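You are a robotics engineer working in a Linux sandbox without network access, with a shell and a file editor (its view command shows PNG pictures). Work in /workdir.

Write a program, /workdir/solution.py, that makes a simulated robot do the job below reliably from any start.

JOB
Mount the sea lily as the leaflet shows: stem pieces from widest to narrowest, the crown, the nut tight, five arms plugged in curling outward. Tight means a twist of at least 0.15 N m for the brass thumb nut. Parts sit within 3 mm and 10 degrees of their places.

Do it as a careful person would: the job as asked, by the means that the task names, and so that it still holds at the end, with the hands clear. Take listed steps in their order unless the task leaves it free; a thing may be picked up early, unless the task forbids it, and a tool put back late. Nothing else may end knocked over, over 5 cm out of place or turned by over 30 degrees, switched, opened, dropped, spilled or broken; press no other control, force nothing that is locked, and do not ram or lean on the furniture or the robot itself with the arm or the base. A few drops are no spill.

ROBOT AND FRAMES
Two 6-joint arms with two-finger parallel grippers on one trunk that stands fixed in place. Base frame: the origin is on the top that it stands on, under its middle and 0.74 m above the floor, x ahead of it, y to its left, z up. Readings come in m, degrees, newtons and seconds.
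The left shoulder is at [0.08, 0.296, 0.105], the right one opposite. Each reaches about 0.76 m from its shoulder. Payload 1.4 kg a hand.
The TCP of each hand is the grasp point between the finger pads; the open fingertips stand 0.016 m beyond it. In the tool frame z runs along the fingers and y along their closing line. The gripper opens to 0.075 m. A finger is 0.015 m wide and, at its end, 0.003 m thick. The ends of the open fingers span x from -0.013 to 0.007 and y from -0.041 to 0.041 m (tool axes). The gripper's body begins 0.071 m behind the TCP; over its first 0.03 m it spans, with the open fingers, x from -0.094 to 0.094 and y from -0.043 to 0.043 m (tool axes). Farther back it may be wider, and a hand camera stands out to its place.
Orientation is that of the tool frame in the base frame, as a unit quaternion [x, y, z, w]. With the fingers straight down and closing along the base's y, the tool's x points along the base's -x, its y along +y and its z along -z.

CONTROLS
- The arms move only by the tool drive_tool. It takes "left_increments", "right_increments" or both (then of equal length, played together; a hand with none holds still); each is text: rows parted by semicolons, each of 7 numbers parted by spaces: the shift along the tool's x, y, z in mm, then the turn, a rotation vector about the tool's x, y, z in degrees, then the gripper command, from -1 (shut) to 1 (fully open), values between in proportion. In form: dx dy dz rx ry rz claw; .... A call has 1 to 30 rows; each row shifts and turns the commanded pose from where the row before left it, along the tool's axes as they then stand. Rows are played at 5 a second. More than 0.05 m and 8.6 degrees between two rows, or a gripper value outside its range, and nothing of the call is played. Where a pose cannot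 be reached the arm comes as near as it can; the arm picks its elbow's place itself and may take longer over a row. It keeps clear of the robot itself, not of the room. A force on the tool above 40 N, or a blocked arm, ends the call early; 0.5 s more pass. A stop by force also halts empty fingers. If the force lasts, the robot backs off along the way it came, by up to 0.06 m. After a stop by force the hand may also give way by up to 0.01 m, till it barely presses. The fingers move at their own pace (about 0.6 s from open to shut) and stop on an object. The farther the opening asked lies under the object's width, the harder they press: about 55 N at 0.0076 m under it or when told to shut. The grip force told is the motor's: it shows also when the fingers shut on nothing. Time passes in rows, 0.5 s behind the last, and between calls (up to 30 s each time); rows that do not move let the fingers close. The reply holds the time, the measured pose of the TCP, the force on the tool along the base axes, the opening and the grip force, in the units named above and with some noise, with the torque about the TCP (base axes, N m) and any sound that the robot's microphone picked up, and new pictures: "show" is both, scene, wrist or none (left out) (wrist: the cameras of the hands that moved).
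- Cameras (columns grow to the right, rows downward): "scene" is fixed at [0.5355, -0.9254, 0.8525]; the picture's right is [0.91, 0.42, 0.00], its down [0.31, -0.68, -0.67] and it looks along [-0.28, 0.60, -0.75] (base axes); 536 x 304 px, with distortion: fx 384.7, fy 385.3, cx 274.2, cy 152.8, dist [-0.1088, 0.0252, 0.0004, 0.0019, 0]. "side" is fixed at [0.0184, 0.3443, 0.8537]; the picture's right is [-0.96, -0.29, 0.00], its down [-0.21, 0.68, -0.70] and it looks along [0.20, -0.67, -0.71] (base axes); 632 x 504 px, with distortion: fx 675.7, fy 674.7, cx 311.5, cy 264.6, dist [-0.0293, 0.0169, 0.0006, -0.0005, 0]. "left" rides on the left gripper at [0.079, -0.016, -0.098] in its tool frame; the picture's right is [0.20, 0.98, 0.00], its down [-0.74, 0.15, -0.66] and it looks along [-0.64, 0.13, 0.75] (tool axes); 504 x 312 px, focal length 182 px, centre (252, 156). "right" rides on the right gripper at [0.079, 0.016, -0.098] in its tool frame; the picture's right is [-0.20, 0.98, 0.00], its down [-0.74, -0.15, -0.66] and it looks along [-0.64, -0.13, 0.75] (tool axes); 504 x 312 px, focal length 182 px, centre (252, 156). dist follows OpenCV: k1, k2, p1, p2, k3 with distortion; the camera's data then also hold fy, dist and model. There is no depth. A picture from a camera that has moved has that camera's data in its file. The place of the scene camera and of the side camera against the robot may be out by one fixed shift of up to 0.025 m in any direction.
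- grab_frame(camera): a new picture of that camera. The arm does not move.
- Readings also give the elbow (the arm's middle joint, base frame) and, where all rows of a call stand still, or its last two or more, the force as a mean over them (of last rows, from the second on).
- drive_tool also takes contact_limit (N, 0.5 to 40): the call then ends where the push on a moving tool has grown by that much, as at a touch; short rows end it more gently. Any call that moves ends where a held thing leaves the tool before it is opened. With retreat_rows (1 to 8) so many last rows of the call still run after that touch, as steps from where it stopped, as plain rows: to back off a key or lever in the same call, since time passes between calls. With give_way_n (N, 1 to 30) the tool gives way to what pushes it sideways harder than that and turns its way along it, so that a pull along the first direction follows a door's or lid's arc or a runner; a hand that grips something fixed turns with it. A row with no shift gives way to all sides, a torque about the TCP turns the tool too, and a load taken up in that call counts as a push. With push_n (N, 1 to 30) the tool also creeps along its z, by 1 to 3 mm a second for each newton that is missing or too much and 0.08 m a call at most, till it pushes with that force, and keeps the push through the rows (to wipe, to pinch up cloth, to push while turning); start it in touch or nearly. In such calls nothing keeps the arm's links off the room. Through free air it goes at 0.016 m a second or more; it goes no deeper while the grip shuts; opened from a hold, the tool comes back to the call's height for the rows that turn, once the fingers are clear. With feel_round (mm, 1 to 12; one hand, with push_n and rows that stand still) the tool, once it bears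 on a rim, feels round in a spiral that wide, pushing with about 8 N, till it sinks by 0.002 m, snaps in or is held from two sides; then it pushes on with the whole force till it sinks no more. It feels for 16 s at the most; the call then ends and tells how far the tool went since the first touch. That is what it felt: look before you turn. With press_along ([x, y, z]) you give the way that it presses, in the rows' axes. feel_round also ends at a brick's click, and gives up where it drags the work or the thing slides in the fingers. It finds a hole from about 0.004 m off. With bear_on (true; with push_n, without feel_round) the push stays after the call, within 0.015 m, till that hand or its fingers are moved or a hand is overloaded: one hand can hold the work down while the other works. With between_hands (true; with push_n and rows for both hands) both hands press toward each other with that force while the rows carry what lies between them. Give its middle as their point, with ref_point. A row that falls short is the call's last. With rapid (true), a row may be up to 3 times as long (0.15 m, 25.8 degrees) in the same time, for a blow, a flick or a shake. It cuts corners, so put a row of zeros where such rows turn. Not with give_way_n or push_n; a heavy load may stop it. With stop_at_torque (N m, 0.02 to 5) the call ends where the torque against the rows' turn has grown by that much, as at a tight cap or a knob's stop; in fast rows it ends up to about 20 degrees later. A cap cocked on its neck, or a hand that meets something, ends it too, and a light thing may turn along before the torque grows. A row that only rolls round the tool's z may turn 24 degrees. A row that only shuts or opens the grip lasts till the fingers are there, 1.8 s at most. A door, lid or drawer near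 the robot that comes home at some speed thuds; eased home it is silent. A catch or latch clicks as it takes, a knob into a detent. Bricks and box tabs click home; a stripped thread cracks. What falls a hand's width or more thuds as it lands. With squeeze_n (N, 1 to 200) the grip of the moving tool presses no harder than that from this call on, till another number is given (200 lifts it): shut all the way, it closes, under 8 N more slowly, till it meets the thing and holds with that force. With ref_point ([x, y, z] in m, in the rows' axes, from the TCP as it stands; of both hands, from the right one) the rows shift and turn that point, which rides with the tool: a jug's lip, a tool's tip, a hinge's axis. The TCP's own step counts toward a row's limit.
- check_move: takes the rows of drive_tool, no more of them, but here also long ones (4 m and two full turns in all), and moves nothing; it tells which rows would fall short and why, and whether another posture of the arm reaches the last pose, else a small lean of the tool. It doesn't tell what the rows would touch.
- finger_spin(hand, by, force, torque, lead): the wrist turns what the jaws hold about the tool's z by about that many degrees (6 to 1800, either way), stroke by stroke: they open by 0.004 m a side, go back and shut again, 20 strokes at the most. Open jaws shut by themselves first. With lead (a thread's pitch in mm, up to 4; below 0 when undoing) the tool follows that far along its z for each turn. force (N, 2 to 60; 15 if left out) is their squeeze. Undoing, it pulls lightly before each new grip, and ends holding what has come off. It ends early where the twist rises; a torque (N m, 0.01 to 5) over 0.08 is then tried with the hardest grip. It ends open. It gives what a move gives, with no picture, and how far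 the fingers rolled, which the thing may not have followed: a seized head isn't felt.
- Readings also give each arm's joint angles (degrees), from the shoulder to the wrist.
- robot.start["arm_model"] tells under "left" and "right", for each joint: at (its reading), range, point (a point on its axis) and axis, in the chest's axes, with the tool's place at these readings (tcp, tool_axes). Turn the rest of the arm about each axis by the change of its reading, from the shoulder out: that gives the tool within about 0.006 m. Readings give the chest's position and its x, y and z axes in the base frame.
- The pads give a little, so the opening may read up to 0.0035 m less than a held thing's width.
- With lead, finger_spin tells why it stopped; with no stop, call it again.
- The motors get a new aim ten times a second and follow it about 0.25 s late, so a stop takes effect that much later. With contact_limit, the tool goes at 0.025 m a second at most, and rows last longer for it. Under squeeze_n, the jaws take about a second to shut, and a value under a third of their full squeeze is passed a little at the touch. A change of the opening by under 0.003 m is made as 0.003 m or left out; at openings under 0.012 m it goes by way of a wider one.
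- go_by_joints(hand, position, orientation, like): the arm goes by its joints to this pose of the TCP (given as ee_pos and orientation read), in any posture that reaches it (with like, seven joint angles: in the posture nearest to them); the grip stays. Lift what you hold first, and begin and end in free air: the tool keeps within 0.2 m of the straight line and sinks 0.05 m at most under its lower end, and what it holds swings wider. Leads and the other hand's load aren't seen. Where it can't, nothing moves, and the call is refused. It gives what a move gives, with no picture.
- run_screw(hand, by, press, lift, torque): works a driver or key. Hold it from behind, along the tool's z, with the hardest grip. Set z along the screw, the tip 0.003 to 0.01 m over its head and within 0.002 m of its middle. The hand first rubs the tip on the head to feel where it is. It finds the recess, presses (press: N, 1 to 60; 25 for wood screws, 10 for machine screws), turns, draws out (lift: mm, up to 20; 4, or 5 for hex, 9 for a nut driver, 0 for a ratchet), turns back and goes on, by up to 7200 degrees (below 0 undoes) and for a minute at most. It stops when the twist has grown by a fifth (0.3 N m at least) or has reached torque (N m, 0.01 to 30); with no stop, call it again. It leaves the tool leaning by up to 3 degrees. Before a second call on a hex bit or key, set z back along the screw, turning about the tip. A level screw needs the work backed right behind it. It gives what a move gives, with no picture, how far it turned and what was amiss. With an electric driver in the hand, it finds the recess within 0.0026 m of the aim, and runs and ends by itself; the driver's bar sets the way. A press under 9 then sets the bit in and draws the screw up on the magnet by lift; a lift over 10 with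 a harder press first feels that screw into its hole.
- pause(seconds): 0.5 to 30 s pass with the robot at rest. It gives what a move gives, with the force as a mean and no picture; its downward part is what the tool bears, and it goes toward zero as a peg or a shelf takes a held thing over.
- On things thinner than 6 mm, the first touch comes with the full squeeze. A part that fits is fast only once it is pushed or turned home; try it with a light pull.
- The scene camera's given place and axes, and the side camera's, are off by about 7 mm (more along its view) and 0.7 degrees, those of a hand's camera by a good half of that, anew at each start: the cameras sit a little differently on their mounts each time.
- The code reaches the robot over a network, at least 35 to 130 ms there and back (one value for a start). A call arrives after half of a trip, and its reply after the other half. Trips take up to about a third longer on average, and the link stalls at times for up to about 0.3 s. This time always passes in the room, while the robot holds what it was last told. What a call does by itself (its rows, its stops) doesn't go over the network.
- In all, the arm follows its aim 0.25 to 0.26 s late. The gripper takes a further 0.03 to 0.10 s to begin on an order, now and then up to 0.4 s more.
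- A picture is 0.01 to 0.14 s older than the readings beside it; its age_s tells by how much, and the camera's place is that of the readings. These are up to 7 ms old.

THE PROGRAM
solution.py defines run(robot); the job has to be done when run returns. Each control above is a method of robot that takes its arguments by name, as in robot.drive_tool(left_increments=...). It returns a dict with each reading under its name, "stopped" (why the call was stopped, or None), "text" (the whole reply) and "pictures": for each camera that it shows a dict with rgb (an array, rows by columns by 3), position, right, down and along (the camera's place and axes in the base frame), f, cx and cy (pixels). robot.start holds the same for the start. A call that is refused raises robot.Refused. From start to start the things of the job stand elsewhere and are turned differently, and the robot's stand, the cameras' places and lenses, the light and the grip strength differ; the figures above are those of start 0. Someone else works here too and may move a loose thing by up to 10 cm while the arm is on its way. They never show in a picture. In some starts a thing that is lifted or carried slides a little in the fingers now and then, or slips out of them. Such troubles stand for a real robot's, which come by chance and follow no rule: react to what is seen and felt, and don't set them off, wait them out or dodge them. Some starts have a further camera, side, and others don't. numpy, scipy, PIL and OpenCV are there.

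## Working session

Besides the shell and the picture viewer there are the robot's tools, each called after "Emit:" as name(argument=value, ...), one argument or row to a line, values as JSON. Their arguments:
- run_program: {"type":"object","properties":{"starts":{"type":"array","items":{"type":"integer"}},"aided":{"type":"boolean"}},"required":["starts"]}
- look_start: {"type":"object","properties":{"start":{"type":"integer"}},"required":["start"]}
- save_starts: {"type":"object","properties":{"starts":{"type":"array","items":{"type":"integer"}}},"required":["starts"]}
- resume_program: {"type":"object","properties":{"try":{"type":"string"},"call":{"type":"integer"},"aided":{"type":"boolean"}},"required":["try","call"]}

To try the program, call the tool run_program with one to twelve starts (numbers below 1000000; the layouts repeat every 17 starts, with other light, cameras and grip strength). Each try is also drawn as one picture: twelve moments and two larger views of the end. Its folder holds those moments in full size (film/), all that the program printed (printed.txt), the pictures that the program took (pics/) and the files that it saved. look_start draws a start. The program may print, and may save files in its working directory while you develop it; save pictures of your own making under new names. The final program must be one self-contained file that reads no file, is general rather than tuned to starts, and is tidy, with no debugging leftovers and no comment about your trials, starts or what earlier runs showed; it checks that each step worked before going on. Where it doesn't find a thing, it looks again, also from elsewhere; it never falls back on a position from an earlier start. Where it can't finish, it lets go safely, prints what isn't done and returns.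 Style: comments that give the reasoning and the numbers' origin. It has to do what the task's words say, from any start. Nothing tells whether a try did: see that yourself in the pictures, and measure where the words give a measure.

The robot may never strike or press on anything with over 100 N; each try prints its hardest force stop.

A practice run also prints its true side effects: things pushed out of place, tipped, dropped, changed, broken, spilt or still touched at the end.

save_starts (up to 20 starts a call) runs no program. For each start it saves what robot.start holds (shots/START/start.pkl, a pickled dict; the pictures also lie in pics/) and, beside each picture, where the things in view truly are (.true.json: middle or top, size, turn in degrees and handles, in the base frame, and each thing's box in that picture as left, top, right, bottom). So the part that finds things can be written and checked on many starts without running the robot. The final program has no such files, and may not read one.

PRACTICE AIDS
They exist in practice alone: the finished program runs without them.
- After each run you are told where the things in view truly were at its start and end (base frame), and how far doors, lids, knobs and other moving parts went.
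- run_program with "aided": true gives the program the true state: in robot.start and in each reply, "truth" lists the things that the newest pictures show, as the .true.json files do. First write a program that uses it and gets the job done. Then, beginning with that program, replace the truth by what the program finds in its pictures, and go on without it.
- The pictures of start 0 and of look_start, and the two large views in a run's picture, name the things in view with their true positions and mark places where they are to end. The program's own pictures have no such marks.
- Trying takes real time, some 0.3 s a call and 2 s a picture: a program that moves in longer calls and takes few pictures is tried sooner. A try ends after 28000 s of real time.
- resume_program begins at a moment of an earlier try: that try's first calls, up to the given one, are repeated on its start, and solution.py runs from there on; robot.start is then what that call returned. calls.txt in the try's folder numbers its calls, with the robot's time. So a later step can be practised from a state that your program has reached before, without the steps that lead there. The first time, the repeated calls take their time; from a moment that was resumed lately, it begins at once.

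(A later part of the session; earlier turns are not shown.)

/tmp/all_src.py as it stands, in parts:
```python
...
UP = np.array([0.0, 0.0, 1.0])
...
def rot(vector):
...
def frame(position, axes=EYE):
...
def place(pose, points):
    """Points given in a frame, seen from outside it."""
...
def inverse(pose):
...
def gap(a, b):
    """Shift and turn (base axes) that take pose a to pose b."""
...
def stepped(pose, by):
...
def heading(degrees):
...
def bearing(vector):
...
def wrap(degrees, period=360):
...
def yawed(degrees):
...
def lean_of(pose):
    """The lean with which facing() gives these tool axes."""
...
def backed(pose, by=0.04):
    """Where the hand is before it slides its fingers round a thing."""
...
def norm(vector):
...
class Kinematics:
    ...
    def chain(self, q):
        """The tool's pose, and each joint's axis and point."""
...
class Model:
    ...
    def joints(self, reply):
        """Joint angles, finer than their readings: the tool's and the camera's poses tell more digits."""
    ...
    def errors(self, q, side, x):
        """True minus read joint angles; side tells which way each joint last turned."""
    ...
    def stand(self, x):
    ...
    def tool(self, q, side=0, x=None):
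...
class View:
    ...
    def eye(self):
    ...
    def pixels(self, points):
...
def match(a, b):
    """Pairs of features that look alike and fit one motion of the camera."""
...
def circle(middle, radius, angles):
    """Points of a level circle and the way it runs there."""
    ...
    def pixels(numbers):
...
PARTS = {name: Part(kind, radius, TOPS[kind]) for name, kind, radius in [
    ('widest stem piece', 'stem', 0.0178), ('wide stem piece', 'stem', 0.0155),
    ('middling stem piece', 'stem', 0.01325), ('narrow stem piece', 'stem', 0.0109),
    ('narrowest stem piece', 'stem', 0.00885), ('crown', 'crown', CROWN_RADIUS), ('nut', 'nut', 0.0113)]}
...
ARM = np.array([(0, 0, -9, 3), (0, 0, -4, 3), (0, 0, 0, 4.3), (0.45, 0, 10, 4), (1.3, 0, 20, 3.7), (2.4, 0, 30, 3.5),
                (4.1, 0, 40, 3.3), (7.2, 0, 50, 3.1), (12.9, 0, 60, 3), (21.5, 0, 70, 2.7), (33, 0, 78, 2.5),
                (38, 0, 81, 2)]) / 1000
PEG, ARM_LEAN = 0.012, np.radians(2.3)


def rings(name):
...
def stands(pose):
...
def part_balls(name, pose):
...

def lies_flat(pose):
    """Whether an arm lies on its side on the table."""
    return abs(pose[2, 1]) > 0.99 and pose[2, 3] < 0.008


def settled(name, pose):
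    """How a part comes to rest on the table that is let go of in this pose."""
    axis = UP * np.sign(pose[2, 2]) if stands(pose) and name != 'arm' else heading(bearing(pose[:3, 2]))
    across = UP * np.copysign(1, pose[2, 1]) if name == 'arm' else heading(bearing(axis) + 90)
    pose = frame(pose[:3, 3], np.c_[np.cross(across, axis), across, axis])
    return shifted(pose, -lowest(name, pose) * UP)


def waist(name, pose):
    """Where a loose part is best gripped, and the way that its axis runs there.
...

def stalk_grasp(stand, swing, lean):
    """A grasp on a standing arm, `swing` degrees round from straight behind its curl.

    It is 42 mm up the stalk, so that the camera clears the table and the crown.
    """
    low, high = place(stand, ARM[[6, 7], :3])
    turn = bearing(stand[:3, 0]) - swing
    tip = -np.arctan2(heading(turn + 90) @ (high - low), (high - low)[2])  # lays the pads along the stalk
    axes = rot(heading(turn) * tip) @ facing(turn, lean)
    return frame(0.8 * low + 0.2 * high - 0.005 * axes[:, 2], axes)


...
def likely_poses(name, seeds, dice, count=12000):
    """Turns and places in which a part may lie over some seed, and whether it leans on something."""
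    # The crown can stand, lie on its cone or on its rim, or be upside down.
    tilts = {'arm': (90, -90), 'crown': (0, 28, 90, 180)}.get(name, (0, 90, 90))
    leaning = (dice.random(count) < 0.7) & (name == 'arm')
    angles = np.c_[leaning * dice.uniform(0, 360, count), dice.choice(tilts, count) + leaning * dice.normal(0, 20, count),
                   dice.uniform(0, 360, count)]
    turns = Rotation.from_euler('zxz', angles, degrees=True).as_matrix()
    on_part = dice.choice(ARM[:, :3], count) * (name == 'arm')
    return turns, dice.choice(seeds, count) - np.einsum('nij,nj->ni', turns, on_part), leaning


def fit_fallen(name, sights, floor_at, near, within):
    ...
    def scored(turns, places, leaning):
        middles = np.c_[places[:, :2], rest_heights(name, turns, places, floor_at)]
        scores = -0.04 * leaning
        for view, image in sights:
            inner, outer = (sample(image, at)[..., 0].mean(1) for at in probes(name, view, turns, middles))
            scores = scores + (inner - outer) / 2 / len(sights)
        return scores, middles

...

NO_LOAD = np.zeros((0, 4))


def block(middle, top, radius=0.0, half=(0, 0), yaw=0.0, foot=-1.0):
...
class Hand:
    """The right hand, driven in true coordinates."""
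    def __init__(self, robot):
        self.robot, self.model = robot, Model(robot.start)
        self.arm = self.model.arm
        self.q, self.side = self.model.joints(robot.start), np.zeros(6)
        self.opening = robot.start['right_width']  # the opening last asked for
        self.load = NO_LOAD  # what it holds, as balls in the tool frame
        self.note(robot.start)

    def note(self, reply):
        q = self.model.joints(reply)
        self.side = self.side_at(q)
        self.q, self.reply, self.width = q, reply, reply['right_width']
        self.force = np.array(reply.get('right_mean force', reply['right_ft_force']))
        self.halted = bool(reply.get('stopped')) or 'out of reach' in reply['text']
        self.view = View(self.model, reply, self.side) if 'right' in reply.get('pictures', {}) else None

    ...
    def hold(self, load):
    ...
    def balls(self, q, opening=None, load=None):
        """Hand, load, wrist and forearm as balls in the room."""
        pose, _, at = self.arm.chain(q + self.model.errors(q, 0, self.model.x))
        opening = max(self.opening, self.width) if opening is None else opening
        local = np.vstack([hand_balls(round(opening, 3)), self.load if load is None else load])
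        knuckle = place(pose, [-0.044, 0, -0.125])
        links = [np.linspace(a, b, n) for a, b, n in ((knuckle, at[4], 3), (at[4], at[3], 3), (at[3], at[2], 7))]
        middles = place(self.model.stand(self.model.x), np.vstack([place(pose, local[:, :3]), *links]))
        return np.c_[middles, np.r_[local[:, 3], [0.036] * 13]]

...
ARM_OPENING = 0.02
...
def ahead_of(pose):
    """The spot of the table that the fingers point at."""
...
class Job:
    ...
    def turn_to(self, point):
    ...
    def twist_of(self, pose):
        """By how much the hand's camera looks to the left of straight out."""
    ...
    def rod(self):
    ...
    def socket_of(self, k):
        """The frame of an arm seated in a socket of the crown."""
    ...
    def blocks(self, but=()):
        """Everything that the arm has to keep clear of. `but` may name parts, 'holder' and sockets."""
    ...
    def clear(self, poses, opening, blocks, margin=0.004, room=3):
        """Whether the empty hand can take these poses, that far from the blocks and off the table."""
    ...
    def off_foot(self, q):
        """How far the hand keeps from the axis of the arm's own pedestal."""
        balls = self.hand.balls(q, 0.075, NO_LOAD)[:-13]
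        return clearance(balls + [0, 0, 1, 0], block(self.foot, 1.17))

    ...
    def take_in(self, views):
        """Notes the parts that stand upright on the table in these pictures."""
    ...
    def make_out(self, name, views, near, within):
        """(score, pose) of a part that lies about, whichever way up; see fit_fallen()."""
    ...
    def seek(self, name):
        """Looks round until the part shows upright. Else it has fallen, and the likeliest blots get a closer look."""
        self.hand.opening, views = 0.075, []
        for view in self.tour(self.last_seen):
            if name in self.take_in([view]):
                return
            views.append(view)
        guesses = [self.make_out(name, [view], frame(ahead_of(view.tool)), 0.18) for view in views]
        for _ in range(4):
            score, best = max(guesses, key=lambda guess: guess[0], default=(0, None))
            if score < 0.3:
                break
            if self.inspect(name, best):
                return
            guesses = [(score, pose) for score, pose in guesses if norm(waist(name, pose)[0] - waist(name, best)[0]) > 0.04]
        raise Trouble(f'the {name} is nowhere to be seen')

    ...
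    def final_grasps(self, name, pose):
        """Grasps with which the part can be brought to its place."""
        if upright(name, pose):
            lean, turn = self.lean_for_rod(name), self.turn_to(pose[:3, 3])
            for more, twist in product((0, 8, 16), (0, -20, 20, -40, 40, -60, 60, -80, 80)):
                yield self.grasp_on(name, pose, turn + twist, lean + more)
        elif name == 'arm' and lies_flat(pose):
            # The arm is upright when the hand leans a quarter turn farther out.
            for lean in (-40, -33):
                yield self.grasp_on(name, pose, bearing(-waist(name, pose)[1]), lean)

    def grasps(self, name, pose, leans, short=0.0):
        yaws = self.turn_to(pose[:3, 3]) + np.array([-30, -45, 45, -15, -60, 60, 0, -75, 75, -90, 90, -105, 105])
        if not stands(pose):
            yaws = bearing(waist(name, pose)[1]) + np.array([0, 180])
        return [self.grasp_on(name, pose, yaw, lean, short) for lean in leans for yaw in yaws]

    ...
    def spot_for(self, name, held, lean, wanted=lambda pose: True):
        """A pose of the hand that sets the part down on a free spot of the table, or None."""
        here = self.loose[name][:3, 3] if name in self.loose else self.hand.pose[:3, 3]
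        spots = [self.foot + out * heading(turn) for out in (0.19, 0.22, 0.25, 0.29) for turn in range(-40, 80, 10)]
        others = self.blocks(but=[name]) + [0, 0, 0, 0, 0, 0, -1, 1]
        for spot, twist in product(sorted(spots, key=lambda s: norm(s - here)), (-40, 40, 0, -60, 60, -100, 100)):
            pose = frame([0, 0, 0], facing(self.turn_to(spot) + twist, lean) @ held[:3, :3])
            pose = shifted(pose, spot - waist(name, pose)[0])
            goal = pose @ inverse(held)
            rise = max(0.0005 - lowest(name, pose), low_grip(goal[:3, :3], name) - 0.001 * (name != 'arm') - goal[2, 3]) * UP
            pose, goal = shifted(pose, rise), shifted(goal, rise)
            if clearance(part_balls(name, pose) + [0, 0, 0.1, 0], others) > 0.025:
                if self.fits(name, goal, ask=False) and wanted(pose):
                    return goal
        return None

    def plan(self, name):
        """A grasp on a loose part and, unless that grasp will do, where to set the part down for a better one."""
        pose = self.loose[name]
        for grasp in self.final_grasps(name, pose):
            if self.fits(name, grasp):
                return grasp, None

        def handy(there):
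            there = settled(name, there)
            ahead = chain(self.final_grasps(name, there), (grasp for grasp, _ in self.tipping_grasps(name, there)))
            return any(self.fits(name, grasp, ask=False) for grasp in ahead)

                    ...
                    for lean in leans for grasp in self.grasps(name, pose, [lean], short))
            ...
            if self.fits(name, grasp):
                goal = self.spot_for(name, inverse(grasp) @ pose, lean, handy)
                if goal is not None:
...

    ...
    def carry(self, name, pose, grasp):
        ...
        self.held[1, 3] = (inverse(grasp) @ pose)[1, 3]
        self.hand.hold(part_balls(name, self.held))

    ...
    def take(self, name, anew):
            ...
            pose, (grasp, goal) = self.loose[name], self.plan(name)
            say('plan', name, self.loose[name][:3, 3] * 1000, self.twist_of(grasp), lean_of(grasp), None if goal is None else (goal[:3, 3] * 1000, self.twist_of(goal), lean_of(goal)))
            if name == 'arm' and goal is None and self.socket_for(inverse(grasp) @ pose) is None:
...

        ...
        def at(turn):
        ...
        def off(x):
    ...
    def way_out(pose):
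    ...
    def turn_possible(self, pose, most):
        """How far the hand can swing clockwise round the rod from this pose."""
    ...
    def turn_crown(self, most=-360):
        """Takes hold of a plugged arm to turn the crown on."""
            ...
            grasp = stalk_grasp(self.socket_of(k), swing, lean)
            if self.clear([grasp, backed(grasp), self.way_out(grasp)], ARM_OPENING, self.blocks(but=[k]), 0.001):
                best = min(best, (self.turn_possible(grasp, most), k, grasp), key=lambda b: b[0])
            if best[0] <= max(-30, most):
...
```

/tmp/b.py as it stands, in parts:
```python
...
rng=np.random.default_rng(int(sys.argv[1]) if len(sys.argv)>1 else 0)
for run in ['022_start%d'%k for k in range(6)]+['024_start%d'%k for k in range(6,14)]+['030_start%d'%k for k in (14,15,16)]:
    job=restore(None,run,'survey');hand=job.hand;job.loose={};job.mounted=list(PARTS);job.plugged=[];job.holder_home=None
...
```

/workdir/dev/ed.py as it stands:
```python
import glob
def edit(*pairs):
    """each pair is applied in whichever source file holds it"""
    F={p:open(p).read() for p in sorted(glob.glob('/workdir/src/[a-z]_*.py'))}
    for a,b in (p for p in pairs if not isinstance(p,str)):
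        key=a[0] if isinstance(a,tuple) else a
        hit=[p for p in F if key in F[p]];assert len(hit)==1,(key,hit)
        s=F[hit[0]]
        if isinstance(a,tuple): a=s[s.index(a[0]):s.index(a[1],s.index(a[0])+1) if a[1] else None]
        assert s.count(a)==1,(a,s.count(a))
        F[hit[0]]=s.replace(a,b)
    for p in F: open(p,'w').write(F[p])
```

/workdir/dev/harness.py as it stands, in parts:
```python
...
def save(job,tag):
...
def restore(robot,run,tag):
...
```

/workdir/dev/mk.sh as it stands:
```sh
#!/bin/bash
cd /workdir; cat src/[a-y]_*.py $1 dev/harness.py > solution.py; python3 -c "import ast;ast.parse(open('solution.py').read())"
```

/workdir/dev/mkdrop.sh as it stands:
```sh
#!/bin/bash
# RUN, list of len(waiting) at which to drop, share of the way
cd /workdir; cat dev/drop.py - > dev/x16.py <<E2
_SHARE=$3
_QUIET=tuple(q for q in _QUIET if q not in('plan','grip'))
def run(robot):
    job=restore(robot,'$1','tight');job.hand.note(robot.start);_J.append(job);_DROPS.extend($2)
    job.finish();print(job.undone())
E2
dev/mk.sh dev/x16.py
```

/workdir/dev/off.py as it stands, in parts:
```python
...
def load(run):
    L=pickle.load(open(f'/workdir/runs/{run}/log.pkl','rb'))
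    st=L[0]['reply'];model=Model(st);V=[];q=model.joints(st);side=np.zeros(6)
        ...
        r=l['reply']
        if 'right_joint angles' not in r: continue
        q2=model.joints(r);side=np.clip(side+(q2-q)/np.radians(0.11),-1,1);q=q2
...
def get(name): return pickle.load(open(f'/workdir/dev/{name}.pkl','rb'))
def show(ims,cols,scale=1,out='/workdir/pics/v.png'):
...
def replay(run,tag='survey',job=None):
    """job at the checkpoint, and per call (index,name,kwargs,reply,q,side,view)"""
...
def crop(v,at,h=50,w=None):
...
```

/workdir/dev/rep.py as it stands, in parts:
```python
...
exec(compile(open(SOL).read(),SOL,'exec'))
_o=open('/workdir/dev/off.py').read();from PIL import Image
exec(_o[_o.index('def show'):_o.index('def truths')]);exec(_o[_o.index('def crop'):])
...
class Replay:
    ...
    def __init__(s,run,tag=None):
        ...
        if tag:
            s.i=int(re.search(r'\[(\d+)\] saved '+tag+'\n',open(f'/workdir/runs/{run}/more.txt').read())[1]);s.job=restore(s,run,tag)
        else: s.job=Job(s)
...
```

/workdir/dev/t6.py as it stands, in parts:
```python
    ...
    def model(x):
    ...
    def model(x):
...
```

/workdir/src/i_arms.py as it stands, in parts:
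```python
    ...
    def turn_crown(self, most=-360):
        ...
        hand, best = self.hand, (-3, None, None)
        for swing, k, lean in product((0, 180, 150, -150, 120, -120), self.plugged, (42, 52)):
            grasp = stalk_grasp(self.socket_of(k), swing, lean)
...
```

View /workdir/pics/v.png

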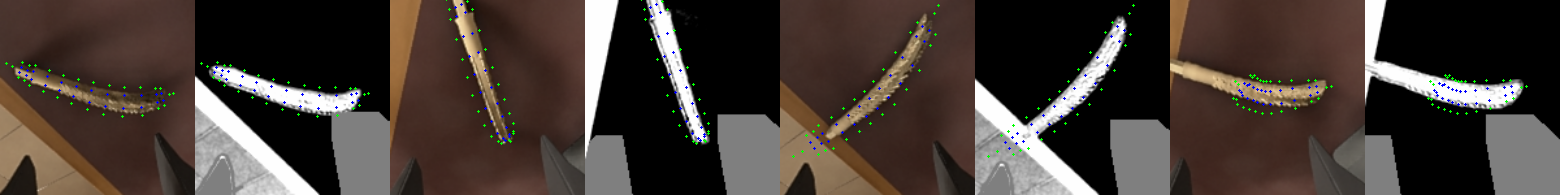

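```bash
cd /workdir && grep -E "TROUBLE|>>" runs/041_start2/printed.txt | cut -c1-110 | awk '{k=$0; sub(/^\[[0-9]+ [0-9]+\]/,"",k); gsub(/[0-9]+/,"",k); if(k!=p) print; p=k}' | head -30; awk -F'[][]' '$2>1000' runs/041_start2/more.txt | grep -E "regrip|turned|crown|base" | cut -c1-170 | head -20
```

```text
[15 964] TROUBLE a part slipped out of the fingers
[181 1404]    >> drive_tool {} the right forearm leant on something, up to 5 N
[199 1463]    >> drive_tool {'show': 'wrist'} the right forearm leant on something, up to 7 N
[238 1556]    >> drive_tool {} the right forearm leant on something, up to 5 N
[278 1661] TROUBLE could not take hold of the arm
[338 1835]    >> drive_tool {} the right forearm leant on something, up to 4 N
[356 1896]    >> drive_tool {'show': 'wrist'} the right forearm leant on something, up to 5 N
[392 1982]    >> drive_tool {} the right forearm leant on something, up to 5 N
[474 2203] TROUBLE could not take hold of the arm
[487 2230] TROUBLE a part slipped out of the fingers
[754 2830] TROUBLE could not take hold of the arm
[864 3105]    >> drive_tool {'show': 'wrist'} the right forearm leant on something, up to 5 N
[865 3107]    >> drive_tool {} the right forearm leant on something, up to 7 N
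[954 3306] TROUBLE could not take hold of the arm
[968 3336] TROUBLE a part slipped out of the fingers
[997 3439] TROUBLE the arm is out of reach
[1192 3962] TROUBLE could not take hold of the arm
[1201 3983] TROUBLE the fingers did not get the arm
[1001] base [-0.17 -0.63 -0.03] [([0.355, -0.316, 0.088], -149.0, 0)]
[1002] crown [2, 3, 4] [ 0.59 -0.11] -94.74516193798931 -0.6132551435887448 0.875 [([0.354, -0.314, 0.151], -78.0, 0)]
[1201] regrip 0 0.0
[1204] base [11.04 -1.43  8.16] [([0.366, -0.317, 0.088], -141.0, 0)]
[1205] crown [2, 3, 4] [0.45 0.29] -86.68403333948174 -0.10094732558888969 0.9375 [([0.365, -0.315, 0.151], -70.0, 0)]
[1210] regrip 1 0.0057
[1211] turned -32 -29.77270551265184 [ 0.6 -3.  -0.3] [-0.05, -0.15, 0.76]
[1214] base [ -4.36   1.31 -23.64] [([0.361, -0.316, 0.088], -165.0, 0)]
[1215] crown [2, 3, 4] [1.06 0.49] -109.71978923979766 0.6044789095280168 1.0 [([0.36, -0.314, 0.151], -93.0, 0)]
[1220] regrip 0 0.0
[1223] base [-0.33 -0.54  0.54] [([0.361, -0.317, 0.088], -164.0, 0)]
[1224] crown [2, 3, 4] [1.1  0.08] -109.69800150775967 -0.5148838433214672 0.9791666666666666 [([0.36, -0.315, 0.151], -93.0, 0)]
[1228] regrip 0 0.0
[1231] base [-0.38 -0.72  0.68] [([0.36, -0.318, 0.088], -163.0, 0)]
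[1232] crown [2, 3, 4] [1.02 0.15] -108.59695848598656 0.41844207856940424 0.9166666666666666 [([0.36, -0.315, 0.151], -92.0, 0)]
[1237] regrip 0 0.0
```

```bash
cd /workdir && cat > /tmp/f.py <<'EOF'
exec(open('/workdir/dev/off.py').read())
job,L=replay('041_start2','trouble1237')
s=job.socket_of(0)
for i in range(1232,1240):
    l=L[i];p=inverse(s)@l['pose'];print(i,l['n'],p[:3,3]*1000,'swing %.0f lean %.0f'%(90-bearing(p[:3,1]),lean_of(l['pose'])),l['r']['right_width'],l['r']['right_ft_force'],np.degrees(l['q']))
for i in (181,197,199,338): print(i,np.degrees(L[i]['q']),L[i]['pose'][:3,3],job.twist_of(L[i]['pose']),lean_of(L[i]['pose']))
EOF
python3 /tmp/f.py; ls runs/041_start2/film | tail -3; python3 -c "
from PIL import Image
im=Image.open('/workdir/runs/041_start2/film.png');print(im.size);w,h=im.size;im.crop((0,int(h*0.58),w,h)).save('/workdir/pics/v.png')"
```

```text
1232 drive_tool [-12.44 -24.82  68.57] swing -62 lean 31 0.0201 [-0.3, -0.5, -1.5] [  6.18  -6.96  86.58  80.58 116.67  47.7 ]
1233 drive_tool [ 19.05 -19.1  127.89] swing 245 lean 38 0.0201 [0.9, 1.3, -0.7] [-23.44  -8.58  77.37  81.18  62.82 -17.67]
1234 drive_tool [ 22.32 -17.06  96.76] swing 240 lean 42 0.0201 [1.1, -2.0, 4.1] [-25.72 -12.9   89.95  72.64  58.83 -22.71]
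1235 drive_tool [ -3.6  -10.95  65.64] swing 238 lean 45 0.0195 [-2.5, -1.8, 11.0] [-21.31 -16.91 102.62  59.44  57.4  -18.19]
1236 drive_tool [-4.11 -8.11 60.85] swing 237 lean 45 0.0192 [-6.5, 2.2, 11.3] [-21.69 -16.48 103.6   58.21  56.78 -18.11]
1237 drive_tool [-0.51 -4.91 52.08] swing 238 lean 44 0.0 [-3.6, 3.0, 9.2] [-21.6  -15.47 104.14  57.83  58.2  -18.43]
1238 drive_tool [ 23.62 -10.68  84.51] swing 241 lean 41 0.0 [-1.9, 3.3, -6.0] [-25.32 -12.55  92.4   69.92  59.92 -22.41]
1239 pause [ 24.07 -10.76  84.73] swing 241 lean 41 0.0 [-1.7, 1.3, -0.9] [-25.26 -12.54  92.28  70.02  60.12 -22.4 ]
181 [ -6.44 -11.6  138.8   52.53  92.43 -87.51] [ 0.24 -0.37  0.02] 100.0894645783161 0.007813950034647542
197 [ -7.8  -12.7  141.07  50.51  92.39 -96.98] [ 0.24 -0.37  0.02] 109.27260169888285 -0.056018550536858724
199 [ -7.46 -12.62 141.27  50.21  92.53 -96.45] [ 0.24 -0.37  0.02] 108.88894981811006 -0.15204584586020553
338 [ -5.75 -11.83 138.9   52.1   92.73 -86.88] [ 0.24 -0.36  0.02] 99.60311176275633 -0.20901635844894248
09_3059s.png
10_3575s.png
11_4091s.png
(1280, 1000)
```

View /workdir/pics/v.png

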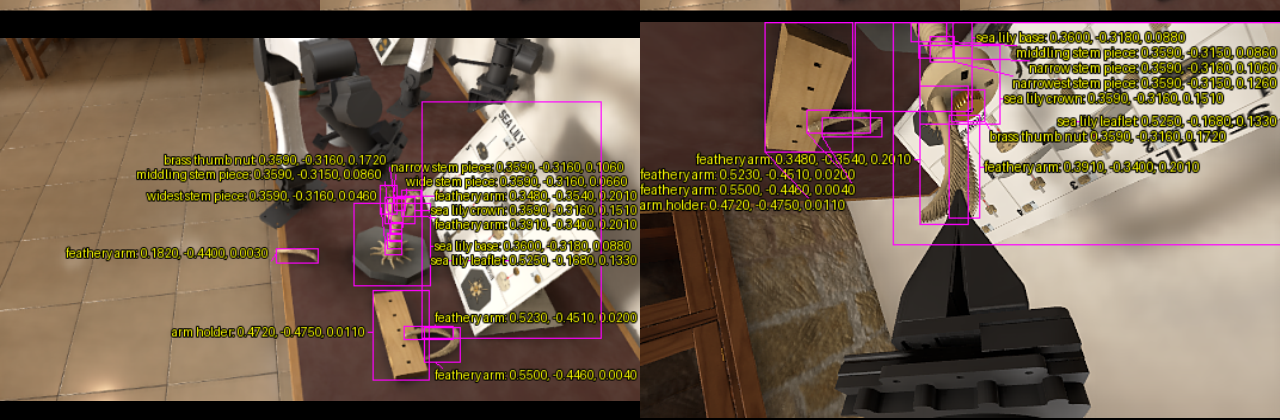

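```bash
cd /workdir && grep -c "leant" runs/*/printed.txt | grep -v ":0"; cat > /tmp/f.py <<'EOF'
exec(open('/workdir/dev/off.py').read())
import re
for run in '033_start3 034_start14 034_start2 034_start4 035_start22 035_start16 035_start24 035_start25 035_start26 039_start35'.split():
    job=restore(None,run,'arm5');L=pickle.load(open(f'runs/{run}/log.pkl','rb'))
    Q=np.degrees([job.hand.model.joints(r) for _,_,r in L if 'right_joint angles' in r]);print(run,Q[Q[:,2].argmax()][:5],end=' ')
    yaw=None
    for l in open(f'runs/{run}/more.txt'):
        m=re.match(r'\[(\d+)\] regrip (\d)',l)
        if m:
            i=int(m[1]);T=[t for _,_,r in L[:i] for t in r.get('truth') or [] if 'feath' in t['name'] and t['centre'][2]>0.19]
            p=job.hand.model.tool(job.hand.model.joints(L[i][2]))
            if T:
                d=p[:3,3]-job.rod
                print('(%.0f,%.0f)'%(wrap(T[-1]['yaw']-bearing(p[:3,1])+90,72),lean_of(p)),end='')
    print()
job,L=replay('041_start2','trouble278')
for l in L[170:280]:
    if l and np.degrees(l['q'][2])>133: print(l['i'],np.degrees(l['q'][:4]).round(),'leant' in l['r']['text'],'%.0f'%(job.off_foot(l['q'])*1000),end=' | ')
l=L[197];print(job.hand.arm.chain(l['q'])[2],job.foot)
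EOF
python3 /tmp/f.py
```

```text
runs/041_start2/printed.txt:17
033_start3 [ 17.3  -28.52 149.66  46.64  94.51] 
034_start14 [-19.32 -28.78 149.51  48.49 103.52] 
034_start2 [ 72.63 -33.44 151.04  51.69  98.36] 
034_start4 [  5.63 -25.08 148.45  58.8   89.63] 
035_start22 [-30.42 -20.4  146.53  56.47  89.81] 
035_start16 [ 21.78 -16.64 142.1   42.27  93.02] 
035_start24 [ 21.62 -31.99 150.66  50.76  95.96] 
035_start25 [ 45.32 -32.59 151.32  50.81  98.01] 
035_start26 [ 21.12 -25.88 149.76  59.28  87.81] 
039_start35 [ 59.04 -27.33 148.03  47.63  96.58] 
179 [ -6. -12. 138.  55.] False 119 | 180 [ -6. -12. 139.  52.] False 121 | 181 [ -6. -12. 139.  53.] True 120 | 182 [ -6. -12. 139.  52.] False 120 | 193 [ -6. -19. 136.  63.] False 97 | 194 [ -6. -19. 136.  63.] False 97 | 195 [ -6. -16. 135.  62.] False 108 | 196 [ -7. -13. 140.  53.] False 114 | 197 [ -8. -13. 141.  51.] True 115 | 198 [ -7. -13. 141.  50.] True 115 | 199 [ -7. -13. 141.  50.] True 115 | 200 [ -7. -15. 135.  62.] False 107 | 203 [-38.  -5. 134.  51.] False 138 | 204 [-39.  -5. 135.  50.] False 136 | 205 [-39.  -5. 135.  50.] False 136 | 206 [-38.  -5. 135.  50.] False 136 | 207 [-38.  -5. 135.  50.] False 136 | 208 [-38.  -5. 135.  51.] False 134 | 214 [-38.  -7. 133.  53.] False 136 | 215 [-39.  -5. 134.  52.] False 138 | 216 [-38.  -5. 134.  51.] False 138 | 217 [-38.  -6. 134.  51.] False 137 | 218 [-38.  -6. 134.  51.] False 137 | 237 [ -6. -12. 138.  55.] False 119 | 238 [ -6. -12. 139.  53.] True 119 | 239 [ -6. -12. 139.  53.] False 119 | 248 [ -7. -14. 138.  56.] False 112 | 249 [ -7. -14. 140.  55.] False 109 | 250 [ -7. -14. 139.  55.] False 112 | 251 [ -7. -14. 140.  54.] False 111 | 252 [ -7. -14. 140.  54.] False 110 | 257 [-39.  -6. 133.  54.] False 135 | 258 [-38.  -6. 133.  53.] False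 137 | 259 [-38.  -6. 133.  53.] False 137 | 266 [-39.  -5. 134.  51.] False 141 | 267 [-39.  -5. 134.  51.] False 141 | [[ 0.06 -0.3   0.06]
 [ 0.08 -0.3   0.1 ]
 [ 0.02 -0.29  0.36]
 [ 0.25 -0.33  0.26]
 [ 0.29 -0.33  0.18]
 [ 0.25 -0.33  0.15]] [ 0.06 -0.3   0.  ]
```

```bash
cd /workdir && cat > /tmp/f.py <<'EOF'
exec(open('/workdir/dev/off.py').read())
job,L=replay('041_start2','trouble278');h=job.hand;print(job.base*1000,job.plugged)
for i in (179,180,181,182,196,197,237,238,250,251):
    l=L[i];q=l['q'];pose,ax,at=h.arm.chain(q+h.model.errors(q,0,h.model.x));S=h.model.stand(h.model.x);at=place(S,at)
    d=job.rod[:2]-at[4,:2];p=np.r_[job.rod[:2]-0.0292*d/norm(d),np.clip(at[4,2],0.146,0.166)]-at[4]
    print(i,'leant' in l['r']['text'],at[4]*1000,ax[4],p*1000,'along %.0f dist %.0f'%(p@ax[4]*1000,norm(p)*1000),(at[4]-at[5])@ax[4]*1000,l['r']['right_ft_force'])
for i in (170,190,236,260):
    print([(t['centre'],t['yaw']) for l in L[i-8:i] if l for t in l['r'].get('truth') or [] if 'base' in t['name']][-1:])
EOF
python3 /tmp/f.py; python3 -c "
from PIL import Image
a=Image.open('/workdir/start0/pics/000_scene.png');b=Image.open('/workdir/start0/pics/000_side.png');print(a.size,b.size)
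im=Image.new('RGB',(536+632,504));im.paste(a,(0,0));im.paste(b,(536,0));im.save('/workdir/pics/v.png')"
```

```text
[ 345.4  -292.9  4805.05] [0]
179 False [ 286.22 -325.17  196.11] [-0.99  0.11  0.02] [ 33.54  18.29 -30.11] along -32 dist 49 -38.849883921645336 [0.6, -0.4, 1.8]
180 False [ 286.75 -325.98  189.65] [-0.99  0.11  0.01] [ 33.21  18.73 -23.65] along -31 dist 45 -38.84998883182387 [-0.6, 0.2, 0.9]
181 True [ 286.69 -326.46  189.36] [-0.99  0.11  0.01] [ 33.36  19.07 -23.36] along -31 dist 45 -38.850061353872015 [-1.1, 1.1, 0.4]
182 False [ 286.78 -325.99  189.41] [-0.99  0.11  0.01] [ 33.19  18.74 -23.41] along -31 dist 45 -38.84999478128238 [-0.8, -0.6, 1.7]
196 False [ 280.27 -328.86  189.49] [-0.99  0.13  0.01] [ 39.56  21.85 -23.49] along -37 dist 51 -38.85060756190589 [0.0, 0.7, 0.7]
197 True [ 280.05 -331.28  184.14] [-0.99  0.14 -0.  ] [ 40.17  23.6  -18.14] along -37 dist 50 -38.85111858741148 [-0.4, 0.7, 1.6]
237 False [ 286.45 -324.67  195.95] [-0.99  0.1   0.02] [ 33.25  17.92 -29.95] along -32 dist 48 -38.84982487890095 [-0.9, -1.1, 1.6]
238 True [ 285.59 -326.4   189.5 ] [-0.99  0.11  0.02] [ 34.33  19.23 -23.5 ] along -32 dist 46 -38.850073441053375 [-2.9, 0.9, -0.6]
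250 False [ 278.91 -328.25  194.75] [-0.99  0.12  0.02] [ 40.71  21.64 -28.75] along -38 dist 54 -38.85052626076129 [0.1, -1.2, 0.0]
251 False [ 277.51 -328.19  193.21] [-0.99  0.12  0.02] [ 41.98  21.82 -27.21] along -39 dist 55 -38.85054255172316 [0.2, 0.7, -0.3]
[([0.359, -0.3, 0.088], -86.0)]
[([0.359, -0.3, 0.088], -86.0)]
[([0.359, -0.3, 0.088], -86.0)]
[([0.359, -0.3, 0.088], -86.0)]
(536, 304) (632, 504)
```

```bash
cd /workdir && cat > /tmp/e5.py <<'EOF'
exec(open('dev/ed.py').read())
edit(
("        pose, _, at = self.arm.chain(q + self.model.errors(q, 0, self.model.x))","        pose, axes, at = self.arm.chain(q + self.model.errors(q, 0, self.model.x))"),
("np.vstack([place(pose, local[:, :3]), *links]))\n        return np.c_[middles, np.r_[local[:, 3], [0.036] * 13]]",
 "np.vstack([place(pose, local[:, :3]), *links, motor]))\n        return np.c_[middles, np.r_[local[:, 3], [0.036] * LINK_BALLS]]"),
("        middles = place(self.model.stand(","        motor = at[4] - 0.028 * axes[4]  # that of the fifth joint stands out of the wrist\n        middles = place(self.model.stand("),
("NO_LOAD = np.zeros((0, 4))\n","NO_LOAD = np.zeros((0, 4))\nLINK_BALLS = 14\n"),
("NO_LOAD)[:-13]","NO_LOAD)[:-LINK_BALLS]"),
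("""            if self.clear([grasp, backed(grasp), self.way_out(grasp)], ARM_OPENING, self.blocks(but=[k]), 0.001):
""","""            way = [stepped(grasp, share * gap(grasp, self.way_out(grasp))) for share in np.linspace(0, 1, 6)]
            if self.clear(way, ARM_OPENING, self.blocks(), 0.001):
"""),
# fallen arm
(('def lies_flat(','def settled('),'''def arches(pose):
    """Whether a loose arm stands on its peg and its tip. Pads that pinch its curved stalk twist it into that pose."""
    return pose[2, :3] @ ARCH[2] > 0.95


'''),
("""    axis = UP * np.sign(pose[2, 2]) if stands(pose) and name != 'arm' else heading(bearing(pose[:3, 2]))
    across = UP * np.copysign(1, pose[2, 1]) if name == 'arm' else heading(bearing(axis) + 90)
    pose = frame(pose[:3, 3], np.c_[np.cross(across, axis), across, axis])
""","""    tilt = ARCH if name == 'arm' else rot([0, np.arccos(np.sign(pose[2, 2]) * stands(pose)), 0])
    pose = frame(pose[:3, 3], yawed(bearing(pose[:3, 2])) @ tilt)
"""),
("PEG, ARM_LEAN = 0.012, np.radians(2.3)\n","PEG, ARM_LEAN = 0.012, np.radians(2.3)\nARCH = rot([0, np.radians(69), 0])  # brings an arm's two ends level\n"),
(("        elif name == 'arm' and lies_flat(pose):","    def grasps("),"""        elif name == 'arm' and arches(pose):
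            for lean in (47, 42, 52):
                yield pose @ stalk_grasp(np.eye(4), 0, lean)

"""),
(("    # The crown can stand, lie on its cone","    turns = Rotation.from_euler"),"""    # (roll, tilt): an arm lies on either side or arches; the crown stands, lies on its bevel or its rim, or is upside down.
    rests = {'arm': [(0, 90), (180, 90), (-90, 69)], 'crown': [(0, 0), (0, 28), (0, 90), (0, 180)]}.get(name, [(0, 0), (0, 90)])
    leaning = (dice.random(count) < 0.6) & (name == 'arm')
    angles = np.c_[dice.choice(rests, count) + leaning[:, None] * dice.normal(0, (180, 20), (count, 2)), dice.uniform(0, 360, count)]
"""),
("scores = -0.04 * leaning","scores = -0.08 * leaning"),
("                goal = self.spot_for(name, inverse(grasp) @ pose, lean, handy)","                goal = self.spot_for(name, pinched(name, inverse(grasp) @ pose), lean, handy)"),
("""        self.hand.hold(part_balls(name, self.held))""","""        self.held = pinched(name, self.held)
        self.hand.hold(part_balls(name, self.held))"""),
('def stalk_grasp(','''def pinched(name, held):
    """How a part lies in the hand once the pads have closed on it: they turn an arm's curl away from the gripper."""
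    if name != 'arm' or abs(held[1, 1]) > 0.9:
        return held
    at, along = waist(name, held)
    turns = [frame(at, rot(along / norm(along) * angle)) @ frame(-at) @ held for angle in np.radians(range(0, 360, 5))]
    return max(turns, key=lambda turned: turned[2, 0])


def stalk_grasp('''),
("for turn in range(-40, 80, 10)]","for turn in range(-20, 80, 10)]"),
("""        guesses = [self.make_out(name, [view], frame(ahead_of(view.tool)), 0.18) for view in views]
""","""        guesses = [self.make_out(name, [view], frame(ahead_of(view.tool)), 0.18) for view in views]
        guesses = [(score, pose) for score, pose in guesses if -65 < self.turn_to(pose[:3, 3]) < 100]
"""),
("self.twist_of(grasp), lean_of(grasp), None if goal is None else (goal[:3, 3] * 1000, self.twist_of(goal), lean_of(goal)))","self.twist_of(grasp), lean_of(grasp), None if goal is None else np.r_[goal[:3, 3] * 1000, self.twist_of(goal), lean_of(goal)].round())"),
)
EOF
python3 /tmp/e5.py; cat > /tmp/g.py <<'EOF'
exec(open('/workdir/dev/off.py').read())
def say(*a): pass
Hand.allowed=lambda s,p: True
class Stop(Exception): pass
runs=['022_start%d'%k for k in range(6)]+['024_start%d'%k for k in range(6,14)]+['030_start%d'%k for k in (14,15,16)]
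for run in runs:
    job=restore(None,run,'survey');job.waiting=list(range(5));job.plugged=[];job.mounted=[];job.loose={};job.take_in(job.views);o=''
    for name in PARTS:
        try:
            for n in range(1,5):
                g,goal=job.plan(name)
                if goal is None: break
                job.loose[name]=settled(name,goal@inverse(g)@job.loose[name])
            o+=str(n)
        except (Trouble,KeyError): o+='X'
        job.loose.pop(name,0);job.mounted.append(name)
    print(run[9:],o,end=' ')
    if runs.index(run)%4: continue
    def tr(p,b):
        k=min(job.plugged,key=lambda k:norm(job.socket_of(k)[:2,3]-p[:2,3]-0.005*p[:2,2]))
        raise Stop('%d:%d'%(round(wrap(bearing(job.socket_of(k)[:3,0])-bearing(p[:3,1])+90)/30),-job.turn_possible(p,-360)))
    job.hand.travel=tr
    for n in (1,2,3,5):
        print('\n  ',n,end=' ');job.plugged=list(range(n))
        for y in range(0,360 if n<5 else 72,20 if n<5 else 8):
            job.crown=np.r_[job.base[:2],np.radians(job.turn_to(job.rod)-y)]
            try: job.turn_crown()
            except Stop as e: print(e,end=' ')
            except Trouble: print('X',end=' ')
    print()
EOF
python3 /tmp/g.py & python3 /tmp/b.py | grep -c '\*\*\*'; wait
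```

```text
0 1111111 
   1 0:28 0:8 0:0 X X X X -6:0 -6:0 -6:12 -6:0 X X X X X 0:0 0:48 
   2 0:28 0:0 0:0 0:40 0:20 0:0 X -6:0 -6:0 -6:12 -6:0 -6:0 -6:24 -6:4 -6:0 X 0:0 0:48 
   3 0:28 0:0 0:0 0:40 0:20 0:0 0:52 0:32 -6:0 -6:12 -6:0 -6:0 -6:24 -6:4 -6:0 -6:0 0:0 0:48 
   5 0:28 0:20 -6:0 0:0 0:0 0:0 0:52 0:44 0:36 
1 1111111 2 1111111 3 1111111 4 1111111 
   1 0:28 0:8 0:0 X X X X 6:0 6:36 -6:16 -6:0 X X X X X 0:0 0:48 
   2 0:28 0:0 0:60 0:40 0:20 0:0 X 6:0 6:36 -6:16 -6:0 -6:0 -6:28 -6:8 -6:0 X 0:0 0:48 
   3 0:28 0:0 0:60 0:40 0:20 0:0 0:52 0:32 6:36 -6:16 -6:0 -6:0 -6:28 -6:8 -6:0 -6:0 0:0 0:48 
   5 0:28 0:20 6:36 0:0 0:0 0:60 0:52 0:44 0:36 
5 1111111 6 1111111 7 1111111 8 1111111 
   1 0:28 0:8 0:0 X X X X X -6:0 -6:12 -6:0 X X X X X 0:0 0:48 
   2 0:28 0:0 0:0 0:40 0:20 0:0 X X -6:0 -6:12 -6:0 -6:0 -6:24 -6:4 -6:0 X 0:0 0:48 
   3 0:28 0:0 0:0 0:40 0:20 0:0 0:52 0:32 -6:0 -6:12 -6:0 -6:0 -6:24 -6:4 -6:0 -6:0 0:0 0:48 
   5 0:28 0:20 -6:0 0:0 0:0 0:0 0:52 0:44 0:36 
9 1111111 10 1111111 11 1111111 12 1111111 
   1 0:32 0:12 0:0 X X X X -6:0 -6:40 -6:20 -6:0 X X X X X 0:0 0:52 
   2 0:32 0:0 0:64 0:44 0:24 0:4 X -6:0 -6:40 -6:20 -6:0 -6:0 6:32 -6:12 -6:0 X 0:0 0:52 
   3 0:32 0:0 0:64 0:44 0:24 0:0 0:56 0:36 -6:40 -6:20 -6:0 -6:0 6:32 -6:12 -6:0 -6:44 0:0 0:52 
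   5 0:32 0:24 -6:40 0:0 0:0 0:64 0:56 0:48 0:40 
13 1111111 14 1111111 15 1111111 16 1111111 
   1 0:28 0:8 0:0 X X X X -6:0 6:36 -6:16 -6:0 X X X X X 0:0 0:48 
   2 0:28 0:0 0:60 0:40 0:20 0:0 X -6:0 6:36 -6:16 -6:0 -6:0 -6:28 -6:8 -6:0 X 0:0 0:48 
   3 0:28 0:0 0:60 0:40 0:20 0:0 0:52 0:32 6:36 -6:16 -6:0 -6:0 -6:28 -6:8 -6:0 -6:0 0:0 0:48 
   5 0:28 0:20 6:36 0:0 0:0 0:60 0:52 0:44 0:36 
0
```

```bash
cd /workdir && python3 - <<'EOF'
exec(open('dev/ed.py').read())
edit(("product((0, 180, 150, -150, 120, -120), self.plugged","product((0, 180), self.plugged"))
EOF
dev/mkdrop.sh 034_start2 "[4,1]" 0.35
```

```text
(no output)
```

Emit:
resume_program(
  try="034_start2",
  call=433,
  aided=true,
)

```text
start 2: the program ran to its end; ended at 2436 s after 583 calls; force stops 0; side effects: none; picture: runs/042_start2/film.png
truly, at the start (base frame, m): sea lily base middle [0.361, -0.298, 0.088], turned -53.0 degrees; widest stem piece middle [0.223, -0.361, 0.01], turned -82.0 degrees; wide stem piece middle [0.142, -0.254, 0.01], turned -49.0 degrees; middling stem piece middle [0.096, -0.181, 0.01], turned -8.0 degrees; narrow stem piece middle [0.157, -0.388, 0.01], turned -23.0 degrees; narrowest stem piece middle [0.244, -0.124, 0.01], turned -9.0 degrees; sea lily crown middle [0.361, -0.538, 0.015], turned -37.0 degrees; feathery arm middle [0.438, -0.417, 0.056], turned 47.0 degrees; feathery arm middle [0.463, -0.44, 0.056], turned 47.0 degrees; feathery arm middle [0.487, -0.463, 0.056], turned 47.0 degrees; feathery arm middle [0.512, -0.487, 0.056], turned 47.0 degrees; feathery arm middle [0.537, -0.51, 0.056], turned 47.0 degrees; brass thumb nut middle [0.273, -0.452, 0.006], turned -162.0 degrees; arm holder middle [0.475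, -0.477, 0.011], turned -43.0 degrees
truly, at the end (base frame, m): sea lily base middle [0.364, -0.283, 0.088], turned -52.0 degrees; widest stem piece middle [0.362, -0.286, 0.046], turned -38.0 degrees; wide stem piece middle [0.362, -0.285, 0.066], turned -74.0 degrees; middling stem piece middle [0.361, -0.285, 0.086], turned -44.0 degrees; narrow stem piece middle [0.362, -0.286, 0.106], turned 62.0 degrees; narrowest stem piece middle [0.361, -0.285, 0.126], turned -56.0 degrees; sea lily crown middle [0.362, -0.285, 0.151], turned 16.0 degrees; feathery arm middle [0.375, -0.247, 0.201], turned 70.0 degrees; feathery arm middle [0.402, -0.287, 0.201], turned -2.0 degrees; feathery arm middle [0.33, -0.261, 0.201], turned 142.0 degrees; feathery arm middle [0.534, -0.459, 0.014], turned 49.0 degrees; feathery arm middle [0.329, -0.307, 0.201], turned -146.0 degrees; brass thumb nut middle [0.362, -0.285, 0.172], turned -142.0 degrees; sea lily leaflet middle [0.525, -0.168, 0.133], turned -47.0 degrees; arm holder middle [0.471, -0.474, 0.011], turned -44.0 degrees
[15 964] TROUBLE a part slipped out of the fingers
[70 1124] inspect arm 1 0.7884 [ 426.03 -346.73   57.62] [ 0.13  0.65 -0.75]
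[71 1144] TROUBLE the arm is out of reach
[96 1246] inspect arm 2 0.7158 [ 424.45 -375.87    8.45] [-0.93  0.    0.36]
[97 1248] plan arm [ 424.45 -375.87    8.45] 44.94 30 [ 267. -375.   20.  -40.   30.]
[98 1250] not seen arm 0.6768 [ 3.23  2.44  0.   -0.   -0.   35.65]
[98 1250] moved arm [3.23 2.44 0.  ]
[99 1252] plan arm [ 427.68 -373.43    8.45] 46.43 30 [ 267. -375.   20.  -40.   30.]
[100 1253] not seen arm 0.6795 [  5.19   4.69  -0.    -0.    -0.   -31.04]
[100 1253] moved arm [ 5.19  4.69 -0.  ]
[101 1254] plan arm [ 432.87 -368.74    8.45] 44.05 30 [ 267. -375.   20.  -40.   30.]
[102 1256] not seen arm 0.6881 [-4.91 -3.81  0.   -0.   -0.   36.46]
[102 1256] moved arm [-4.91 -3.81  0.  ]
[103 1257] plan arm [ 427.96 -372.55    8.45] 46.59 30 [ 267. -375.   20.  -40.   30.]
[104 1258] not seen arm 0.6646 [  0.97   0.19  -0.     0.     0.   -33.85]
[108 1266] grip arm True 0.0057 53.5 [ 43.29   0.78 -12.86]
[118 1289] inspect arm 2 0.6731 [ 243.48 -331.51    8.45] [-0.93  0.    0.36]
[119 1291] plan arm [ 243.48 -331.51    8.45] -40.41 -22 None
[120 1295] not seen arm 0.7682 [ -2.04   4.74   0.    -0.    -0.   -40.65]
[120 1295] moved arm [-2.04  4.74  0.  ]
[121 1297] plan arm [ 241.44 -326.77    8.45] -43.43 -22 None
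[122 1298] not seen arm 0.8271 [ 1.03 -3.17  0.    0.    0.   -5.14]
[126 1305] grip arm True 0.0057 54.3 [34.    0.05 30.52]
[426 1918] TROUBLE an arm does not go into its socket
[465 2016] TROUBLE a part slipped out of the fingers
[518 2196] inspect arm 2 0.3918 [ 275.57 -563.97    4.3 ] [0. 1. 0.]
[520 2202] inspect arm 2 0.3783 [ 385.95 -670.72    4.3 ] [0. 1. 0.]
[523 2216] inspect arm 2 0.4145 [  92.8  -386.84    4.3 ] [0. 1. 0.]
[525 2224] inspect arm 2 0.3723 [ 173.29 -464.62    4.3 ] [0. 1. 0.]
[525 2224] TROUBLE the arm is nowhere to be seen
[545 2316] inspect arm 2 0.3911 [ 275.93 -564.37    4.3 ] [0. 1. 0.]
[547 2323] inspect arm 2 0.3676 [ 384.43 -669.84    4.3 ] [0. 1. 0.]
[549 2331] inspect arm 2 0.3636 [ 194.59 -486.75    8.45] [-0.93  0.    0.36]
[549 2331] TROUBLE the arm is nowhere to be seen
[583 2436] DONE [] 1.899 -7.066
['1 of the arms are not plugged in']
```

```bash
cd /workdir && awk -F'[][]' '$2>=126 && $2<=450' runs/042_start2/more.txt | cut -c1-120 | awk 'NR<=9 || NR>80' | head -26; cat > /tmp/f.py <<'EOF'
exec(open('/workdir/dev/off.py').read())
job,L=replay('042_start2','trouble426');ims=[]
for l in L[122:445]:
    if l and l['v'] and l['r']['right_width']<0.01:
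        v=l['v'];p=v.tool@job.held;ce=np.round(v.pixels(place(p,ARM[4,:3])));im=cv2.resize(crop(v,ce,90,50),None,fx=2,fy=2)
        for q in v.pixels(place(p,np.vstack([ARM[:,:3],-PEG*UP]))): cv2.circle(im,tuple(np.int32((q-ce+[50.5,90.5])*2)),1,(0,0,255),-1)
        ims.append(im);print(l['i'],end=' ')
show(ims[:7],7)
EOF
python3 /tmp/f.py
```

```text
[136] over crown 0.0057 35.30815463345735 slid 3.2871683706595656
[139]    tap 0 [0. 0.] aim -2.8 [1.87 0.78 0.24] [-0.7  0.4 -0.4]
[142]    tap 0 [0. 0.] aim -3.8 [2.26 1.48 0.2 ] [ 1.7 -0.2  1.7]
[145]    tap 0 [0. 0.] aim -3.8 [-0.2  -0.3  -2.02] [-0.5 -0.1 -1.2]
[146]    tap 0 [-0.2 -0.3] aim -8.0 [-0.31 -0.72 -7.38] [-1.8  0.9 -2.3]
[147] in [  0.11  -1.3  -11.6 ] [ 0.2 -0.3  2.9]
[148] turned 0 0.0 [-0.9  1.  -3.3] [0.08, 0.0, 0.0]
[151] base [ 0.37 -0.01 -0.05] [([0.359, -0.297, 0.088], -84.0, 0)]
[152] crown [2, 3, 4] [0.17 0.66] -30.569543161422665 0.2248851529141502 1.0 [([0.357, -0.297, 0.151], -14.0, 0)]
[367]    tap 0 [-3.6  2.8] aim -3.7 [-2.97  2.02  0.37] [-1.9  0.  -1.5]
[370]    tap 0 [-1.6  0. ] aim -3.6 [-2.25  0.05 -0.13] [-1.1  0.  -1.4]
[373]    tap 0 [ 0.4 -4.8] aim -4.1 [ 0.24 -4.06 -0.01] [-1.7  0.4 -1.4]
[376]    tap 0 [-1.6 -2.8] aim -4.0 [-1.25 -3.55 -0.02] [ 0.3  0.  -1.2]
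[379]    tap 0 [0.4 4.6] aim -4.0 [-0.07  4.48 -0.09] [-0.5  0.5 -2.1]
[382]    tap 0 [-3.6 -3.2] aim -4.1 [-2.32 -2.66  1.45] [-0.6  0.7 -1. ]
[385]    tap 0 [-4.6 -2. ] aim -2.6 [-3.4  -2.04  1.99] [-0.2  0.2 -2.4]
[388]    tap 0 [-5.  0.] aim -2.0 [-4.1  -0.41  3.11] [-0.5  0.1 -0.7]
[391]    tap 0 [2.8 4. ] aim -0.9 [1.39 2.62 2.53] [ 0.2  0.3 -0.3]
[394]    tap 0 [ 2.  -4.6] aim -1.5 [ 1.27 -5.96  1.92] [ 0.   0.3 -0.9]
[397]    tap 0 [-1.2 -5. ] aim -2.1 [-1.39 -4.2   2.05] [-1.   0.6 -1.5]
[400]    tap 0 [-3.2  3.8] aim -2.0 [-4.08  3.29  2.43] [ 0.  -0.1  0.9]
[403]    tap 0 [-0.8  0.2] aim -1.6 [-0.97  0.44  2.32] [ 1.  -0.6  1.5]
[406]    tap 0 [ 1.2 -2.4] aim -1.7 [ 0.61 -1.97  2.37] [2.7 0.  2.1]
[409]    tap 0 [ 5.  -0.6] aim -1.6 [ 4.79 -1.89  2.83] [-1.1  0.7 -2.2]
[412]    tap 0 [ 3.  -4.2] aim -1.2 [ 3.85 -4.49  3.67] [ 1.1 -0.4  1. ]
[415]    tap 0 [1.6 5. ] aim -0.3 [0.8  4.76 4.5 ] [ 0.2  0.  -0.3]
126 129 169 171 174 428 429 431 
```

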